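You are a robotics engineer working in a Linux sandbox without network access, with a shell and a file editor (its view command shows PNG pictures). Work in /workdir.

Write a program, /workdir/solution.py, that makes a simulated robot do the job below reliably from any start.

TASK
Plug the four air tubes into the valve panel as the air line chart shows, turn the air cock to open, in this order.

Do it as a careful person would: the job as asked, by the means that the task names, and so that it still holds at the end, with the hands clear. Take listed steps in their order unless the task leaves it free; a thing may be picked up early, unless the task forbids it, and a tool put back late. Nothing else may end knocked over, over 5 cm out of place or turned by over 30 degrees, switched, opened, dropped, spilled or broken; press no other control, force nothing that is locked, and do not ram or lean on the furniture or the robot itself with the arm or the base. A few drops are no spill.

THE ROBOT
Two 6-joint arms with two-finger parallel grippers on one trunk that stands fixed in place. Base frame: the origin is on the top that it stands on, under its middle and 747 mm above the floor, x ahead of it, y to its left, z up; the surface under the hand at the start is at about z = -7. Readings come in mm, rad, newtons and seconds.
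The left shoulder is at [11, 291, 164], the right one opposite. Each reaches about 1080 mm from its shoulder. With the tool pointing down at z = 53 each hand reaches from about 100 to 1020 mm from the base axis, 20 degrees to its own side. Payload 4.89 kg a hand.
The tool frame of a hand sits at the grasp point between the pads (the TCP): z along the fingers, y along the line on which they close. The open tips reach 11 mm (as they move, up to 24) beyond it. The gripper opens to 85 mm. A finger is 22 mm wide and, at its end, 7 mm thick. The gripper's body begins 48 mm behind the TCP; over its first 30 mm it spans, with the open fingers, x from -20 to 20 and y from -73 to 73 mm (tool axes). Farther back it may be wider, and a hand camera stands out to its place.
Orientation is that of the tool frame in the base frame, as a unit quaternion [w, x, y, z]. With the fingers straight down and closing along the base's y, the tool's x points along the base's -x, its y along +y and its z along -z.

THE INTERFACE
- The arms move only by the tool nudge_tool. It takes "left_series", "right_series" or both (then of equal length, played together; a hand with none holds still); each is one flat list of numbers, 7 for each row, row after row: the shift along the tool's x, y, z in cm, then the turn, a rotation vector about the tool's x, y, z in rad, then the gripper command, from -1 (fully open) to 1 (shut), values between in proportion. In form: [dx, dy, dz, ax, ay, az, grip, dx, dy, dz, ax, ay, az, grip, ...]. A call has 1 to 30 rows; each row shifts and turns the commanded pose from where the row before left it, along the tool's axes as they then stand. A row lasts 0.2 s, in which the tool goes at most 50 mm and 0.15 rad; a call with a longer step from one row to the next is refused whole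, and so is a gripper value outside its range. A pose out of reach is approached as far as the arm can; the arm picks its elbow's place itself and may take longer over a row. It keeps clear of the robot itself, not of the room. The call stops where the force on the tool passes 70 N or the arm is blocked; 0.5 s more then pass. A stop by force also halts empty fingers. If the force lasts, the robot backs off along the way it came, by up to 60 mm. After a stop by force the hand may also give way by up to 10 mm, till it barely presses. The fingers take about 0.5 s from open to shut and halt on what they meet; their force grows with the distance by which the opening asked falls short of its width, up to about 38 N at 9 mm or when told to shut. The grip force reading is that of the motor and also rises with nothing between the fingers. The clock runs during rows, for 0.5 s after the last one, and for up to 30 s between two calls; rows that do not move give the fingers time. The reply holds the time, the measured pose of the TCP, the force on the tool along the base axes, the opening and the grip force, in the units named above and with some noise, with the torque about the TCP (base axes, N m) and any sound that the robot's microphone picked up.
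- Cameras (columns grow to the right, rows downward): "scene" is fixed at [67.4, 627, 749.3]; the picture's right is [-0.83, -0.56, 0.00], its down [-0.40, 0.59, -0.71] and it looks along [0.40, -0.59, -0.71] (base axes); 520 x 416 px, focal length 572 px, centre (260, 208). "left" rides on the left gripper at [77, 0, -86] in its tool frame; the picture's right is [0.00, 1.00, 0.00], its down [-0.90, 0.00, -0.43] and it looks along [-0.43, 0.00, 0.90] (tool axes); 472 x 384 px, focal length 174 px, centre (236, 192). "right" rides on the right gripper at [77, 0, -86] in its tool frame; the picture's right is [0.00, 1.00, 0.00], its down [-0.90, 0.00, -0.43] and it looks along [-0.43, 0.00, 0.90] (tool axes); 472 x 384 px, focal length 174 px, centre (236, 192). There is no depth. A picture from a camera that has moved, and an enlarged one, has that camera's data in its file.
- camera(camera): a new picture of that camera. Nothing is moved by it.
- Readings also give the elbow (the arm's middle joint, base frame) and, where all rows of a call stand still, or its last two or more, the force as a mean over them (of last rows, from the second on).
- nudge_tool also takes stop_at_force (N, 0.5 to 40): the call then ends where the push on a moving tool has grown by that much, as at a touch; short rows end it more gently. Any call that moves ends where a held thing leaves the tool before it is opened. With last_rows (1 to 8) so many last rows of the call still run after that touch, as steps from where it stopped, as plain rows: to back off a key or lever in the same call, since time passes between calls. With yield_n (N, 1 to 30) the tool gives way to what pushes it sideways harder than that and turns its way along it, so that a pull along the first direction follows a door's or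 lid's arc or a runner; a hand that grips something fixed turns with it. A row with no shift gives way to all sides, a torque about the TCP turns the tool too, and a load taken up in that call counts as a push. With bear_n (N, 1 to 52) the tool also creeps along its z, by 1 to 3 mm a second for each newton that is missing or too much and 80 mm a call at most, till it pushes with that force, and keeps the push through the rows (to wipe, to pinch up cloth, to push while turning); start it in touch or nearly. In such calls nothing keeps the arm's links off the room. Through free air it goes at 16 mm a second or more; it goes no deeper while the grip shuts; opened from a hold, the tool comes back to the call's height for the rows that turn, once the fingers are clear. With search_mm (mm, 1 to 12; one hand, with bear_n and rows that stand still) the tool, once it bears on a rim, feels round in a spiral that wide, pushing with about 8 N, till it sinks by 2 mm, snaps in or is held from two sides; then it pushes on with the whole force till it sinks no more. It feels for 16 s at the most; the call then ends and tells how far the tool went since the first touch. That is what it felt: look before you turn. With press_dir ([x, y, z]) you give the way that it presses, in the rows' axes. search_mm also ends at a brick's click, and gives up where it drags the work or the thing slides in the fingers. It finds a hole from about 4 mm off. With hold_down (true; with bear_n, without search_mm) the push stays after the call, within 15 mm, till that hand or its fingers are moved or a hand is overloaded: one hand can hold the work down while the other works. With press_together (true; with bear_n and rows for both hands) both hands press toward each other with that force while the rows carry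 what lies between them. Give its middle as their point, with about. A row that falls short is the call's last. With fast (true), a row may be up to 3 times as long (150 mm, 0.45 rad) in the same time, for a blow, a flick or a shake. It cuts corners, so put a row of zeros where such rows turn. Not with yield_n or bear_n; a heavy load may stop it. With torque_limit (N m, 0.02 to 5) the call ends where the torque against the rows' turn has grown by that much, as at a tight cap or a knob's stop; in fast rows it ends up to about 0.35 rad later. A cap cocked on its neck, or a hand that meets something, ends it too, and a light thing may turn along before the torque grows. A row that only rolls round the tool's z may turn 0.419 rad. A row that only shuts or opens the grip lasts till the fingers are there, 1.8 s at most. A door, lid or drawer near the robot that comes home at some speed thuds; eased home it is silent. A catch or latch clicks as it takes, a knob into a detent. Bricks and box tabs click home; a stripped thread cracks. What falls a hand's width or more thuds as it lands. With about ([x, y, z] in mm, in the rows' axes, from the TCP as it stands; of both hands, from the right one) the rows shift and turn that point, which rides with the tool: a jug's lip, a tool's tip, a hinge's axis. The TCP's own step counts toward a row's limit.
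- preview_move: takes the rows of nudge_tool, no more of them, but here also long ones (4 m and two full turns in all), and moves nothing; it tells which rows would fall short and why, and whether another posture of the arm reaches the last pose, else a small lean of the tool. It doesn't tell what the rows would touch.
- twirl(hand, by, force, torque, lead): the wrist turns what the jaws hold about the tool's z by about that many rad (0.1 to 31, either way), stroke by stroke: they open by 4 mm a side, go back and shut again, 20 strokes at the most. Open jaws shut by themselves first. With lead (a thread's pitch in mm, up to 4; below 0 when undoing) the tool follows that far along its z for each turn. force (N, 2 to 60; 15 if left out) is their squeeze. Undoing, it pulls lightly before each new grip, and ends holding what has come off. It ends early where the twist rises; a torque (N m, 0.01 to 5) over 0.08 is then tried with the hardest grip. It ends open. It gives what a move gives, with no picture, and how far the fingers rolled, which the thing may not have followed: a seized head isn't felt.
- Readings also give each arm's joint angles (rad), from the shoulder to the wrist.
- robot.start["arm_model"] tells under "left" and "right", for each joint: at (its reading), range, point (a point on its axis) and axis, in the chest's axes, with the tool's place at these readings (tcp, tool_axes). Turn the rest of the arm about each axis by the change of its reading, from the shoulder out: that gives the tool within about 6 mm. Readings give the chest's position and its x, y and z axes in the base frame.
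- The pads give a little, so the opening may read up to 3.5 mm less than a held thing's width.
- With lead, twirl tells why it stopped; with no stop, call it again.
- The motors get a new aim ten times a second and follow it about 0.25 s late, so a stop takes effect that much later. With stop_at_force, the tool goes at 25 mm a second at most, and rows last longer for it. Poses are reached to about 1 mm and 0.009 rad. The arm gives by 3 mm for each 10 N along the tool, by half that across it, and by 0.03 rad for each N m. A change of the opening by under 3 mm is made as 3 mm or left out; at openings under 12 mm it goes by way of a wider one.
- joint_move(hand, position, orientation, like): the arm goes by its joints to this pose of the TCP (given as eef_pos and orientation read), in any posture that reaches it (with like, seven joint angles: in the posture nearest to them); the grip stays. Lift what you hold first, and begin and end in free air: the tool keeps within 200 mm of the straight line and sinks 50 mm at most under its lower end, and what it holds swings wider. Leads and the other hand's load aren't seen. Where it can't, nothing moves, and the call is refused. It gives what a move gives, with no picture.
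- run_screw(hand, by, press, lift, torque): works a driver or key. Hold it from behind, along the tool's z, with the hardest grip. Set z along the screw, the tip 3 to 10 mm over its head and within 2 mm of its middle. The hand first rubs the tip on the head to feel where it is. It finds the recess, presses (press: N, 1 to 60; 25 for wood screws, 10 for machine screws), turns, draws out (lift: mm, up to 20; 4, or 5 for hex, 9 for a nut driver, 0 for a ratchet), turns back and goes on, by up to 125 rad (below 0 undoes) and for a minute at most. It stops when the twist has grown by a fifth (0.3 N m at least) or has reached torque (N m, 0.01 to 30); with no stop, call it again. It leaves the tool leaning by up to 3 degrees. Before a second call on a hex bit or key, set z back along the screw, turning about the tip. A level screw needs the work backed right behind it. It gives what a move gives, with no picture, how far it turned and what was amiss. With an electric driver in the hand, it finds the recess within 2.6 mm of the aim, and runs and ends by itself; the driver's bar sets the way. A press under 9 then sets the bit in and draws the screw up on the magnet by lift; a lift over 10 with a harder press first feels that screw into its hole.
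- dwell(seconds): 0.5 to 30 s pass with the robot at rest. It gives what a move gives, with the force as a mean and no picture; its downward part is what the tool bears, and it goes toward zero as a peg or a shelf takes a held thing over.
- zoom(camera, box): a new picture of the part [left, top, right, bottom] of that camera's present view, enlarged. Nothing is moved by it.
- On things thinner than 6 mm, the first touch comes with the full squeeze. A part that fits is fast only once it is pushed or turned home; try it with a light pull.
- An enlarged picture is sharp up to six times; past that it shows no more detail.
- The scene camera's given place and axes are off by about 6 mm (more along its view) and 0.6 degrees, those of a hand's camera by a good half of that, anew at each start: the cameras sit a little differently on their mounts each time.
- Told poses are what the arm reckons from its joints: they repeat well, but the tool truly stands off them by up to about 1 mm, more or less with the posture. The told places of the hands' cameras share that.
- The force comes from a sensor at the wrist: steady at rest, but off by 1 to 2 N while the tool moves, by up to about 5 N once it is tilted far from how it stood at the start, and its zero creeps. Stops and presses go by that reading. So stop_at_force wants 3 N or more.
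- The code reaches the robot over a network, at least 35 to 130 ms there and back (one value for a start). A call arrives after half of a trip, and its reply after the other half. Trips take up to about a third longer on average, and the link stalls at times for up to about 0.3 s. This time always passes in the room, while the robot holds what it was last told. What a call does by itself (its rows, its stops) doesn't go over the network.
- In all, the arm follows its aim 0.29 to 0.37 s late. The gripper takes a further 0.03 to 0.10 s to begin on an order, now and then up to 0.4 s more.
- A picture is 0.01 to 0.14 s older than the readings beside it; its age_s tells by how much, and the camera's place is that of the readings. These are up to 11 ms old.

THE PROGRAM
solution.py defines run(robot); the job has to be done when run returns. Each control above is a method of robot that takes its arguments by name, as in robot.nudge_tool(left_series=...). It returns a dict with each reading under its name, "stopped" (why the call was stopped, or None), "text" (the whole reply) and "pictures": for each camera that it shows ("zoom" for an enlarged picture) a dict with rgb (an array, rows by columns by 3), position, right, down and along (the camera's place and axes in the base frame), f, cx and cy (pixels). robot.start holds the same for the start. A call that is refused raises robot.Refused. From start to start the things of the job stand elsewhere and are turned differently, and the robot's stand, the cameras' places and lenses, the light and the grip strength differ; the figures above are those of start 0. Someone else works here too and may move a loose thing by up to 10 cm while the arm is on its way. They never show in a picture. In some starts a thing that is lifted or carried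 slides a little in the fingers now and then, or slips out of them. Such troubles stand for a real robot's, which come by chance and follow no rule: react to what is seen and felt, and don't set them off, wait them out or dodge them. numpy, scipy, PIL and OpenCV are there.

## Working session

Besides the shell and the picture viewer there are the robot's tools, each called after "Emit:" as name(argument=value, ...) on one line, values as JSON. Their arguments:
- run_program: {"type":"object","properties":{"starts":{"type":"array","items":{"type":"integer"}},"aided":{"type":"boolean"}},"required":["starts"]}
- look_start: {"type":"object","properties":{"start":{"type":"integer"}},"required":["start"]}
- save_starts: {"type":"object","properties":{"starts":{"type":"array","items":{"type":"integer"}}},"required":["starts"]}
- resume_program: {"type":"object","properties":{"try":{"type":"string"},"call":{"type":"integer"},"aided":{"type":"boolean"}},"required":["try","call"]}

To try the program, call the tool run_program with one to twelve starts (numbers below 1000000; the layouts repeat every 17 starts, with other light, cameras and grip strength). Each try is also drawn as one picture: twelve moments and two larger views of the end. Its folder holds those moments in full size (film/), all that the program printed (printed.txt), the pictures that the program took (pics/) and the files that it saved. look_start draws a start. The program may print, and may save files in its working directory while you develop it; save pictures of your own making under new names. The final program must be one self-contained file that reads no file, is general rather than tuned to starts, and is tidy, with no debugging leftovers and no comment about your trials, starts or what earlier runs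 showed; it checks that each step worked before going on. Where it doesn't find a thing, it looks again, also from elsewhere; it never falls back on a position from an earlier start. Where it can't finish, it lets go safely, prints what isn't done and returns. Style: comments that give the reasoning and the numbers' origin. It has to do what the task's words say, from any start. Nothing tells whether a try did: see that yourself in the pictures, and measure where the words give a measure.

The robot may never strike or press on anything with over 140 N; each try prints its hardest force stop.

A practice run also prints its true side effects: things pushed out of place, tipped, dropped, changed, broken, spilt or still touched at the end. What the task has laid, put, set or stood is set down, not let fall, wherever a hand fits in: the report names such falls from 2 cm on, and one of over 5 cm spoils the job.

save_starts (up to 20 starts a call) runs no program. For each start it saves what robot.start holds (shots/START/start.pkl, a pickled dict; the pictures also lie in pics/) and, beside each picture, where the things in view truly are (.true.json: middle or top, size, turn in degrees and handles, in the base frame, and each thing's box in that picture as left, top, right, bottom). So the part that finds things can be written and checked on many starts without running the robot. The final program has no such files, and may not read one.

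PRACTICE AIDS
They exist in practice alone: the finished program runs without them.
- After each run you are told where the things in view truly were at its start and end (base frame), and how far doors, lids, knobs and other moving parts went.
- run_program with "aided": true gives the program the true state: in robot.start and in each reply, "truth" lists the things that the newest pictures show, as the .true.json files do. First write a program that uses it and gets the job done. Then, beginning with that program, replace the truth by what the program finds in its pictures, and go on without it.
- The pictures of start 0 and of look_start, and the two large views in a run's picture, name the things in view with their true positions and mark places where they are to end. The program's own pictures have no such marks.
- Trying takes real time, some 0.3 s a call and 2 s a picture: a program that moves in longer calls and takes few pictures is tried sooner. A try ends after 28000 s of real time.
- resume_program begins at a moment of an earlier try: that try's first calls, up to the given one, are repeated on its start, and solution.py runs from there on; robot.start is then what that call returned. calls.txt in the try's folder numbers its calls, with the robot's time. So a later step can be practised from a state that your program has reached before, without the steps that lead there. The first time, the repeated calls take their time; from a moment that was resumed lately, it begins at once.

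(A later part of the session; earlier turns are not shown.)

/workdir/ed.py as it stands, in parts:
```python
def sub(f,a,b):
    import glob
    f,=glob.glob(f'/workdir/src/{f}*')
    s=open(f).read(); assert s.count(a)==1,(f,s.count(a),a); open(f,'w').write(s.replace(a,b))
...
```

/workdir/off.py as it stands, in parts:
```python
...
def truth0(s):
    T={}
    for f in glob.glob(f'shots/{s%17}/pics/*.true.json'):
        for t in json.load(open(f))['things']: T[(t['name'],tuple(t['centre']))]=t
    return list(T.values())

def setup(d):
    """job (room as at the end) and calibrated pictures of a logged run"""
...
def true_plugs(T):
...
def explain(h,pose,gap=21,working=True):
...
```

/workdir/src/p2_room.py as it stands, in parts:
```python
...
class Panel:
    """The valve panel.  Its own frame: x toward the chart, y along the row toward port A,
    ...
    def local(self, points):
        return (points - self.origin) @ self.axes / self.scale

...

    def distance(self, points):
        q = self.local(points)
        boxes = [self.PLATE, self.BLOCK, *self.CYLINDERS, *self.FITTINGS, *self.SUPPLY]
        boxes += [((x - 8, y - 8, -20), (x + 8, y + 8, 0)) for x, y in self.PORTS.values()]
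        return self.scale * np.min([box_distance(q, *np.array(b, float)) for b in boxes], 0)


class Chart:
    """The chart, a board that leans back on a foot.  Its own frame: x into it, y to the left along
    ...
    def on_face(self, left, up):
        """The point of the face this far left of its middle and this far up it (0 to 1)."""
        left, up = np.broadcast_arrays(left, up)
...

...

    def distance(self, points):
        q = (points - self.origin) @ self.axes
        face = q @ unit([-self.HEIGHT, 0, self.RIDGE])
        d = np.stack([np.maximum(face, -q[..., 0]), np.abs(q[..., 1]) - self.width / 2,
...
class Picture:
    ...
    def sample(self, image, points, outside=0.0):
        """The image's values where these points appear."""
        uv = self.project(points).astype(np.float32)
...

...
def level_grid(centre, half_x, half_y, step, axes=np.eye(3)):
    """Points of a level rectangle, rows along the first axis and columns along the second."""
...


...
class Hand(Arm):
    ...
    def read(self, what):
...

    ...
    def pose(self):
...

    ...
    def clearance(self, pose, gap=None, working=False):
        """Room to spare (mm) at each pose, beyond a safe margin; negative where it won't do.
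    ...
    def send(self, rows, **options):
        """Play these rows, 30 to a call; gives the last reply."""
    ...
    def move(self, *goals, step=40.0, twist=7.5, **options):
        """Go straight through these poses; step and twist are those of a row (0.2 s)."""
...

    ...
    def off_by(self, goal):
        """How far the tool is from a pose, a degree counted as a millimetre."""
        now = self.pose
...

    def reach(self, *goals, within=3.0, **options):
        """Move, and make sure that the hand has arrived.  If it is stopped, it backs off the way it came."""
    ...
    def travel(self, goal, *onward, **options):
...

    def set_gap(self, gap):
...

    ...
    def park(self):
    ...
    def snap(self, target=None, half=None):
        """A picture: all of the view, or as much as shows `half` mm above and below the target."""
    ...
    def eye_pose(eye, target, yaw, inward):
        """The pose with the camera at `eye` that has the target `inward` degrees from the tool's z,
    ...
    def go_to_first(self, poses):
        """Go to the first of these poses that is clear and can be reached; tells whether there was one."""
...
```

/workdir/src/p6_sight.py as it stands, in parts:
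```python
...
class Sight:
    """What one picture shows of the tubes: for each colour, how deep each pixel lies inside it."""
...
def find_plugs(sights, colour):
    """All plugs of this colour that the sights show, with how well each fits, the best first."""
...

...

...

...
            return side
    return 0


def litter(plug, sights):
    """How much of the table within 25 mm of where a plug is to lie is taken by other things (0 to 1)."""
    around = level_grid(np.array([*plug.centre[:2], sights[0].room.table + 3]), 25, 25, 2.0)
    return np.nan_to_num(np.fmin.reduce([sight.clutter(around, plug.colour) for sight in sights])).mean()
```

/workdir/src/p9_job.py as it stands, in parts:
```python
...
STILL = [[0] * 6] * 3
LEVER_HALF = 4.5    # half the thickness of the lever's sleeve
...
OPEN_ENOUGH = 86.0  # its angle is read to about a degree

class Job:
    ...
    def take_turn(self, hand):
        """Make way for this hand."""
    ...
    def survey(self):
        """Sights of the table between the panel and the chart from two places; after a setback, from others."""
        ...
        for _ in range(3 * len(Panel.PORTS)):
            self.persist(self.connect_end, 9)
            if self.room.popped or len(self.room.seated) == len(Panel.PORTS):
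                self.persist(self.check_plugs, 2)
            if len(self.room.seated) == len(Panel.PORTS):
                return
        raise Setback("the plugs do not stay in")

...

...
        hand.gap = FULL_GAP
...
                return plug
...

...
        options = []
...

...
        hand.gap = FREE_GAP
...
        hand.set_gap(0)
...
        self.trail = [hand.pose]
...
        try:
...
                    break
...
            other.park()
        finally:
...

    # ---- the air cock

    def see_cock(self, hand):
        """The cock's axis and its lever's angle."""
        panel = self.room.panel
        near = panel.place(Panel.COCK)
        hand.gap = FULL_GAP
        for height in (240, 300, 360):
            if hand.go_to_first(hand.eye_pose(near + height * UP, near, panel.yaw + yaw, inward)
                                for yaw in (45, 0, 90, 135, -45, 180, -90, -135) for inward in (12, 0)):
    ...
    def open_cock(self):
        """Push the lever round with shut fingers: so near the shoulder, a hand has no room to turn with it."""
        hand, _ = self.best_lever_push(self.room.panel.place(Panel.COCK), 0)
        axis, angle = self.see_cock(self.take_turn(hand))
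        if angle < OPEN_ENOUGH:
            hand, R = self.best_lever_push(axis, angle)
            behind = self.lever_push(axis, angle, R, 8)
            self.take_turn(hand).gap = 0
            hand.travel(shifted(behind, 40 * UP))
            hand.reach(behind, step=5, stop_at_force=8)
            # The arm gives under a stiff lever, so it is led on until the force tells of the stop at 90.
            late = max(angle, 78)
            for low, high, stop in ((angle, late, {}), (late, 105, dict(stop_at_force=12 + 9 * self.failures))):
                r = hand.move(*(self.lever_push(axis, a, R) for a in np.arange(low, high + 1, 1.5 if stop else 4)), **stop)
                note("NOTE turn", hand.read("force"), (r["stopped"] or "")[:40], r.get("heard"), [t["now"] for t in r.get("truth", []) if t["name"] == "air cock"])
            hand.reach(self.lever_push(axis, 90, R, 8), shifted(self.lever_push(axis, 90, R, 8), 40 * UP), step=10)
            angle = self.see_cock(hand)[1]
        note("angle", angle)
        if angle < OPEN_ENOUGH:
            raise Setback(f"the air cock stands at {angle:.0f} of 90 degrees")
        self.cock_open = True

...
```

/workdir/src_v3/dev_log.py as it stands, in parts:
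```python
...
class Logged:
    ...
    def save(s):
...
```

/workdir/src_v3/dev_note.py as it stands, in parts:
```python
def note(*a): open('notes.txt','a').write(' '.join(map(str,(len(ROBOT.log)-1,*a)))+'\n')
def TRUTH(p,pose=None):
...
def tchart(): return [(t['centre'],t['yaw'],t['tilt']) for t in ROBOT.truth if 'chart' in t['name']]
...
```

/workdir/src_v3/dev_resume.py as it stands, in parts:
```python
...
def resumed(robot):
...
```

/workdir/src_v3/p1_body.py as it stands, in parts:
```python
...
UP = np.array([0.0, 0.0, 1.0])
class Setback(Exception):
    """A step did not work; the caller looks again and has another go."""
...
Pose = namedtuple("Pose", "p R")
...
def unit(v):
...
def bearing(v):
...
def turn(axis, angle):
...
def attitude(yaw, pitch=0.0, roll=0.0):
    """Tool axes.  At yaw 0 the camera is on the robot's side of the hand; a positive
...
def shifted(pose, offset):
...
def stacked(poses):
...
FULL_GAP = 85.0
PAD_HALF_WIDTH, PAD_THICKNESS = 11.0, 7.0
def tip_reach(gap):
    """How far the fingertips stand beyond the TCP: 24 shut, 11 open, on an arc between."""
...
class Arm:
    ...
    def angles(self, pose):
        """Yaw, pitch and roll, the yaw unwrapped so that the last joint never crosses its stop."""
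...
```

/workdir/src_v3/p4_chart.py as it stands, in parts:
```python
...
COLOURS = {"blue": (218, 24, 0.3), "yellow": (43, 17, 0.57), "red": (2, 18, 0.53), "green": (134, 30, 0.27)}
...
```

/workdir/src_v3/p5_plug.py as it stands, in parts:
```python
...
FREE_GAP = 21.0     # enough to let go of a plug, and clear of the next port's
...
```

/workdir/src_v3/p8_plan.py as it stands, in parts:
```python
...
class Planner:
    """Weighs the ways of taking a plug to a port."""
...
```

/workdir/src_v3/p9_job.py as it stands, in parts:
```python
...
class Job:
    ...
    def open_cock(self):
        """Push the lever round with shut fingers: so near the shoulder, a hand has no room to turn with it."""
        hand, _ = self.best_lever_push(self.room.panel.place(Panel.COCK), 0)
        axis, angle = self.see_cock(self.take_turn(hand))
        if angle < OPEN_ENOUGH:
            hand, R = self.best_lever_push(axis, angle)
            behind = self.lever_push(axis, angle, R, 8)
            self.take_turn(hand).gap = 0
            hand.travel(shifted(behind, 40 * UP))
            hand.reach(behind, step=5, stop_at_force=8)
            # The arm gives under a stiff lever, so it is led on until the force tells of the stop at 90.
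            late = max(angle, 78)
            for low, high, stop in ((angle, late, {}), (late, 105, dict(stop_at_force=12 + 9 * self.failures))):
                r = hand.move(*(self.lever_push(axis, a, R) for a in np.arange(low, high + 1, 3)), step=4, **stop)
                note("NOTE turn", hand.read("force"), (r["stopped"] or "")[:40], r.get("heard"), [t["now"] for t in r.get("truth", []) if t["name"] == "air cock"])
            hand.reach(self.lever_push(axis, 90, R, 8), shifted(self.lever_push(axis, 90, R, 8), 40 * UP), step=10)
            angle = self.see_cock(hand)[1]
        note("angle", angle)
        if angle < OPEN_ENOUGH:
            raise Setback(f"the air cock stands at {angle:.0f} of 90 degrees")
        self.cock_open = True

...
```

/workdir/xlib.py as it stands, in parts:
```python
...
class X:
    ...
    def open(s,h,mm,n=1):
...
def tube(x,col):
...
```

View /workdir/v/a.png

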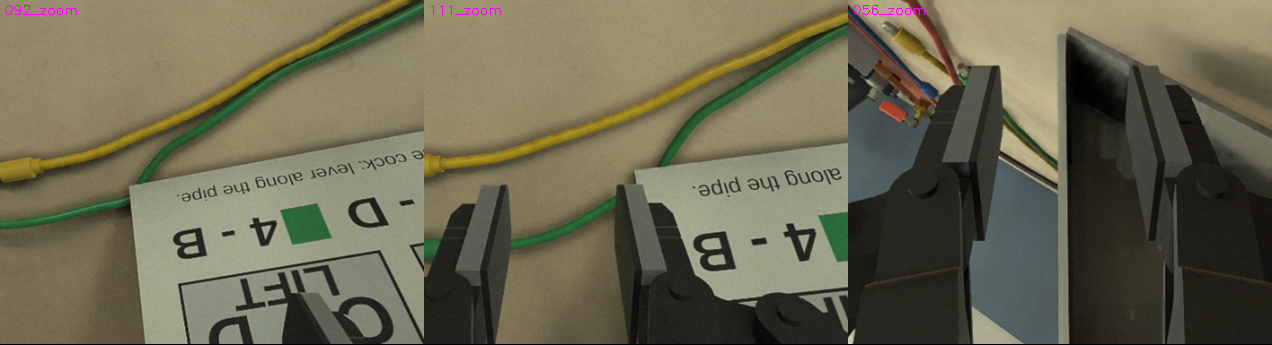

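```bash
cd /workdir && grep -c free_tube src/p9_job.py; python - <<'E'
from ed import *
sub('p2','''    def distance(self, points):
        q = (points - self.origin) @ self.axes
        face''','''    def outward(self, side):
        """The level way out past its left (1) or right (-1) edge."""
        return side * self.axes[:, 1]

    def distance(self, points):
        q = (points - self.origin) @ self.axes
        face''')
sub('p6','''def litter(plug, sights):''','''def caught_at(colour, sights):
    """The corner of the chart (1: left, -1: right) that stands on this tube, or 0.
    Such a tube runs in under the front edge, and comes out again behind the side edge."""
    chart = sights[0].room.chart

    def shows(points):
        return [sight.picture.sample(sight.maps[colour], points).sum() > 25 for sight in sights]

    for side in (1, -1):
        corner, inward, back = chart.on_face(side / 2, 0) + 3 * UP, -chart.outward(side), chart.axes[:, 0]
        if (any(shows(level_grid(corner + 50 * inward, 5, 42, 1.0, chart.axes)))
                and any(shows(level_grid(corner - 45 * inward + 65 * back, 55, 45, 1.0, chart.axes)))):
            return side
    return 0


def litter(plug, sights):''')
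sub('p9','''    # ---- the air cock
''','''    # ---- a tube caught under the chart

    def plug_beside_chart(self, hand, colour):
        """The plug that lies behind the chart's front line, on this hand's side."""
        chart = self.room.chart
        corner, back, out = chart.on_face(hand.side / 2, 0), chart.axes[:, 0], chart.outward(hand.side)
        target, sights = corner + 80 * out + 60 * back, []
        hand.gap = FULL_GAP
        for eye in (target - 130 * back - 10 * out, target - 30 * back + 120 * out):
            if hand.go_to_first(hand.eye_pose(eye + z * UP, target, chart.yaw + yaw, 0)
                                for z in (280, 340, 400) for yaw in (0, 30, -30)):
                sights.append(Sight(hand.snap(target, 130), self.room))
        for plug, _ in find_plugs(sights, colour) if sights else []:
            if (plug.centre - corner) @ back > 0 and (plug.centre - corner) @ out > 0:
                note("NOTE beside", self.room.panel.local(plug.centre).round(), TRUTH(plug))
                return plug
        raise Setback(f"the far end of the {colour} tube was not found beside the chart")

    def freeing_poses(self, hand, plug):
        """Where this hand takes the tube behind its plug, where it begins to pull,
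        and where the other hand's shut fingers stand against the chart's side edge."""
        chart, other = self.room.chart, hand.other
        corner, out = chart.on_face(hand.side / 2, 0), chart.outward(hand.side)
        # Pulled a little backward, the tube lies under those fingers, and so does not turn the chart.
        way = unit(out + 0.25 * chart.axes[:, 0])
        at = np.array([*(plug.centre - 30 * plug.nose)[:2], self.room.table + 1 + tip_reach(0)])
        taut = corner + np.hypot(*(at - corner)[:2]) * way + (tip_reach(0) + 20) * UP     # higher than the hose
        edge = chart.on_face(hand.side / 2, 0.1) + 5 * out
        options = []
        for flip, lean, aside, spin in itertools.product((0, 180), (40, 30, 50), (0, 15), (90, -90, 0, 180)):
            grip, pull = Pose(at, attitude(bearing(plug.nose) + flip)), Pose(taut, attitude(bearing(way) + flip))
            R = attitude(chart.yaw + hand.side * aside, -lean) @ turn(UP, spin)
            half = PAD_HALF_WIDTH if spin % 180 else PAD_THICKNESS
            other.station = block = Pose(edge + half * out - (tip_reach(0) - 16) * R[:, 2], R)
            hand.station = pull
            spare = min(hand.clearance(stacked([pull, shifted(pull, PULL_MOST * way)]), 0, True).min(),
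                        other.clearance(shifted(block, -30 * R[:, 2]), 0, True),
                        170 - abs(hand.angles(pull)[0] - hand.angles(grip)[0]))
            hand.station, other.station = hand.rest, other.rest
            options.append((min(spare, hand.clearance(grip, FREE_GAP, True), 8), grip, pull, block))
        spare, *poses = max(options, key=lambda option: option[0])
        note("NOTE freeing", np.round([o[0] for o in options]).astype(int).tolist())
        if spare <= 0:
            raise Setback(f"no room to draw the {plug.colour} tube from under the chart")
        return (*poses, way)

    def free_tube(self, colour, side):
        """The light chart would come along with the tube.  So one hand stands
        against its edge, while the other draws the tube out past that corner."""
        hand = self.take_turn(self.hands[side < 0])
        other = hand.other
        grip, pull, block, way = self.freeing_poses(hand, self.plug_beside_chart(hand, colour))
        hand.gap = FREE_GAP
        hand.travel(shifted(grip, 60 * UP), shifted(grip, 15 * UP))
        hand.move(grip, step=2, stop_at_force=5)
        hand.set_gap(0)
        if not 2 < hand.opening < 8:
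            raise Setback(f"the {hand.name} hand did not get hold of the {colour} tube")
        self.trail = [hand.pose]
        hand.reach(shifted(grip, 20 * UP), pull, step=15)
        hand.station, other.gap = pull, 0
        try:
            other.travel(shifted(block, -70 * block.R[:, 2]), shifted(block, -30 * block.R[:, 2]))
            other.reach(block, step=5)
            zero, hardest, easy = hand.read("force"), 0, 0
            for _ in range(80):
                force = (zero - hand.read("force")) @ way
                note("pull", round((hand.pose.p - pull.p) @ way, 1), round(force), other.read("force").round(), hand.opening, tchart())
                hardest, easy = max(hardest, force), (easy + 1) * (force < 6)
                if easy > (6 if hardest > 15 else 14) or (hand.pose.p - pull.p) @ way > PULL_MOST:
                    break
                # The two arms give 3 mm for 10 N; the steps get shorter as the pull nears 58 N.
                hand.send([[*(np.clip(0.15 * (58 - force), -1, 3) * way @ pull.R), 0, 0, 0]] + STILL)
            self.robot.camera(camera="scene"); other.snap()
            other.reach(shifted(block, -70 * block.R[:, 2] + 5 * way), step=15)
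            hand.station = hand.pose
            other.park()
        finally:
            hand.station = hand.rest

    # ---- the air cock
''')
sub('p9','''LEVER_HALF =''' if False else '''OPEN_ENOUGH = 86.0''','''PULL_MOST = 110.0   # slack, give, and the way from under the chart's corner
OPEN_ENOUGH = 86.0''')
sub('p9','''for a in np.arange(low, high + 1, 3)), step=4, **stop)''','''for a in np.arange(low, high + 1, 1.5 if stop else 4)), **stop)''')
E
cat > mkres.py <<'E'
# mkres.py run call : dev file that restores the room for a resumed try
from off import *
d,call=sys.argv[1],int(sys.argv[2]); log,pics,job=setup(d); P=job.room.panel; seated={}
for p in true_plugs([p for p in pics if p.call<=call][-1].truth):
    for n,at in P.ports.items():
        if np.linalg.norm(p.centre-at-10*UP)<6: seated[n]=p.colour
open('src/dev_room.py','w').write(f'''

def restored(robot):
    job=resumed(robot); room=job.room; r=_pk.loads({open(f"runs/{d}/room.pkl","rb").read()!r})
    room.table=r['table']; room.walls=r['walls']; job.wiring=r['wiring']; room.seated={seated!r}
    room.panel=Panel([0,0,0],0); room.panel.__dict__.update(r['panel']); room.chart=Chart([0,0,0],0,1); room.chart.__dict__.update(r['chart'])
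    for h,m,q in zip(job.hands,r['mounts'],r['rests']): h.mount=m; h.rest=h.station=Pose(*q)
    job.hand=max(job.hands,key=lambda h:h.off_by(h.rest)); job.planner=Planner(room,job.hands,job.wiring)
    return job
''')
print(seated)
E
cat > src/x_free.py <<'E'
def run(robot):
    job=restored(robot)
    try:
        s=job.survey(); print({c:caught_at(c,s) for c in COLOURS})
        job.free_tube('green',-1)
    finally: ROBOT.save()
E
cat > t_free.py <<'E'
from off import *
import off
off.note=print
for d in ('025_start3','025_start12'):
    log,pics,job=setup(d); job.room.seated={p:o for o in COLOURS for p in job.wiring[o] if o!='green'}
    plug=max([p for p in true_plugs(truth0(int(d[9:]))) if p.colour=='green'],key=lambda p:p.centre[0])
    try: job.freeing_poses(job.hands[1],plug)
    except Setback as e: print(e)
E
python t_free.py; python mkres.py 025_start12 119 && ./build.sh src/dev_log.py src/dev_note.py src/dev_resume.py src/dev_room.py src/x_free.py
```

```text
0
NOTE freeing [-43, -43, -21, -42, -42, -42, -16, -42, -44, -44, -37, -37, -41, -41, -30, -39, -39, -39, -9, -40, -35, -35, -4, -36, -4, -25, -4, -4, -4, -4, -4, -4, -14, -33, -11, -11, -4, -10, -4, -4, -4, -14, -4, -4, -4, -4, -4, -4]
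no room to draw the green tube from under the chart
NOTE freeing [-57, -57, -32, -57, -56, -56, -29, -57, -66, -66, -49, -54, -63, -63, -46, -53, -53, -53, -26, -57, -52, -52, -15, -55, -3, -41, -20, -20, -2, -16, -4, -10, -17, -53, -25, -25, -7, -29, -11, -15, -26, -27, -26, -26, -14, -14, -14, -14]
no room to draw the green tube from under the chart
{'3': 'red', 'D': 'red'}
```

```bash
cd /workdir && cat > t_free2.py <<'E'
from off import *
for d in ('025_start3','025_start12'):
    log,pics,job=setup(d); room=job.room; room.seated={p:o for o in COLOURS for p in job.wiring[o] if o!='green'}; P=room.panel
    plug=max([p for p in true_plugs(truth0(int(d[9:]))) if p.colour=='green'],key=lambda p:p.centre[0]); other,hand=job.hands; chart=room.chart
    corner,out=chart.on_face(-.5,0),chart.outward(-1); way=unit(out+.25*chart.axes[:,0])
    at=np.array([*(plug.centre-30*plug.nose)[:2],room.table+25]); taut=corner+np.hypot(*(at-corner)[:2])*way+44*UP; edge=chart.on_face(-.5,.1)+5*out
    print(d,P.local(corner).round(),P.local(at).round(),P.local(taut).round(),[(round(bearing(o)-P.yaw),round(f-P.origin@o)) for o,f in room.walls])
    for flip in (0,180):
        grip,pull=Pose(at,attitude(bearing(plug.nose)+flip)),Pose(taut,attitude(bearing(way)+flip))
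        print(flip,explain(hand,grip),explain(hand,pull,0),explain(hand,shifted(pull,110*way),0))
        for lean,aside in itertools.product((30,45),(0,20,40)):
            o=[]
            for spin in (90,-90,0,180):
                R=attitude(chart.yaw-aside,-lean)@turn(UP,spin); other.station=block=Pose(edge+(11 if spin%180 else 7)*out-8*R[:,2],R); hand.station=pull
                o.append(explain(other,shifted(block,-30*R[:,2]),0)+' '+explain(hand,pull,0)); hand.station,other.station=hand.rest,other.rest
            print('  ',lean,aside,' | '.join(o))
E
python t_free2.py
```

```text
025_start3 [ 312. -200.  -52.] [ 418. -261.  -27.] [ 341. -319.   -8.] [(0, 548), (-90, 618)]
0 chart46:-5 chart25:41 fix14:18
   30 0 oth25_46:-44 oth46_25:-39 | oth25_36:-44 oth36_25:-39 | oth25_22:-31 oth23_25:-37 | oth25_22:-31 oth26_25:-37
   30 20 oth25_46:-40 oth46_25:-42 | oth25_36:-40 oth36_25:-42 | oth25_22:-22 oth23_25:-27 | oth25_25:-26 oth25_25:-41
   30 40 oth25_46:-36 oth46_25:-45 | oth25_36:-36 oth36_25:-45 | oth25_22:-14 oth22_25:-20 | oth25_25:-26 oth25_25:-46
   45 0 oth25_46:-28 oth46_25:-42 | oth25_36:-28 oth36_25:-42 | oth25_22:-8 oth22_25:-15 | oth25_25:-22 oth25_25:-42
   45 20 oth25_46:-20 oth46_25:-39 | oth25_36:-20 oth36_25:-39 | oth25_22:2 oth22_25:-7 | oth25_25:-16 oth25_25:-39
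   45 40 oth25_46:-13 oth46_25:-36 | oth25_36:-13 oth36_25:-36 | chart37:5 oth22_25:0 | oth25_25:-10 oth25_25:-36
180 chart36:-5 low35:61 fix14:18
   30 0 oth16_20:-13 oth19_16:-14 | oth46_25:-20 oth25_46:-33 | oth16_20:-10 oth19_16:-11 | oth16_20:-10 oth19_16:-11
   30 20 chart41:6 oth46_23:14 | chart27:6 oth25_46:-3 | fix37:6 oth36_22:13 | fix31:6 oth25_23:5
   30 40 chart41:3 oth45_22:10 | chart27:3 oth35_22:10 | chart37:4 oth27_43:33 | j6:-8 oth25_23:-1
   45 0 arch16:10 oth46_23:20 | oth46_25:-11 oth25_46:-19 | chart37:10 oth35_45:3 | chart31:10 oth45_45:3
   45 20 chart41:7 oth45_22:23 | chart27:7 oth25_46:15 | fix37:8 oth27_43:22 | fix31:8 oth25_23:18
   45 40 fix41:4 oth44_22:20 | fix27:4 oth34_22:20 | chart37:5 oth27_43:34 | j6:-10 oth25_23:21
025_start12 [ 303. -175.  -52.] [ 370. -254.  -26.] [ 324. -276.   -6.] [(0, 538), (-90, 618)]
0 chart25:-11 chart25:34 fix14:52
   30 0 oth25_46:-66 oth23_25:-50 | oth25_36:-66 oth25_36:-53 | oth25_22:-44 oth23_25:-49 | oth25_22:-44 oth26_25:-54
   30 20 oth25_46:-62 oth46_25:-48 | oth25_36:-62 oth36_25:-48 | oth25_22:-39 oth23_25:-45 | oth25_22:-39 oth26_25:-52
   30 40 oth25_46:-58 oth46_25:-50 | oth25_36:-58 oth36_25:-50 | oth25_22:-34 oth23_25:-40 | oth26_25:-36 oth26_25:-50
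   45 0 oth25_46:-41 oth46_25:-57 | oth25_36:-41 oth36_25:-57 | oth25_22:-17 oth22_25:-24 | oth25_25:-34 oth25_25:-60
   45 20 oth25_46:-38 oth46_25:-55 | oth25_36:-38 oth36_25:-55 | oth25_22:-13 oth22_25:-21 | oth25_25:-31 oth25_25:-58
   45 40 oth25_46:-34 oth46_25:-53 | oth25_36:-34 oth36_25:-53 | oth25_22:-9 oth22_25:-17 | oth25_25:-28 oth25_25:-55
180 fix21:25 low35:61 fix14:52
   30 0 oth16_20:-15 oth19_16:-17 | oth46_25:-36 oth25_46:-53 | oth16_20:-12 oth35_45:-25 | oth16_20:-12 oth45_45:-25
   30 20 oth23_46:0 oth46_22:-8 | oth46_25:-8 oth25_46:-22 | fix37:6 oth36_46:-5 | oth24_25:-13 oth25_23:-17
   30 40 chart41:3 oth45_22:-12 | chart27:3 oth35_22:-12 | chart37:4 oth27_43:12 | j6:-24 oth25_23:-23
   45 0 arch16:-12 oth46_22:-1 | oth46_25:-26 oth25_46:-34 | arch16:-13 oth35_45:-17 | arch16:-13 oth45_45:-17
   45 20 arch16:4 oth45_22:1 | arch16:4 oth25_46:-2 | arch16:3 oth27_38:1 | arch16:3 oth25_23:-5
   45 40 fix41:4 oth44_22:-1 | fix27:4 oth34_22:-1 | chart37:5 oth27_43:13 | j6:-24 oth25_23:-1
```

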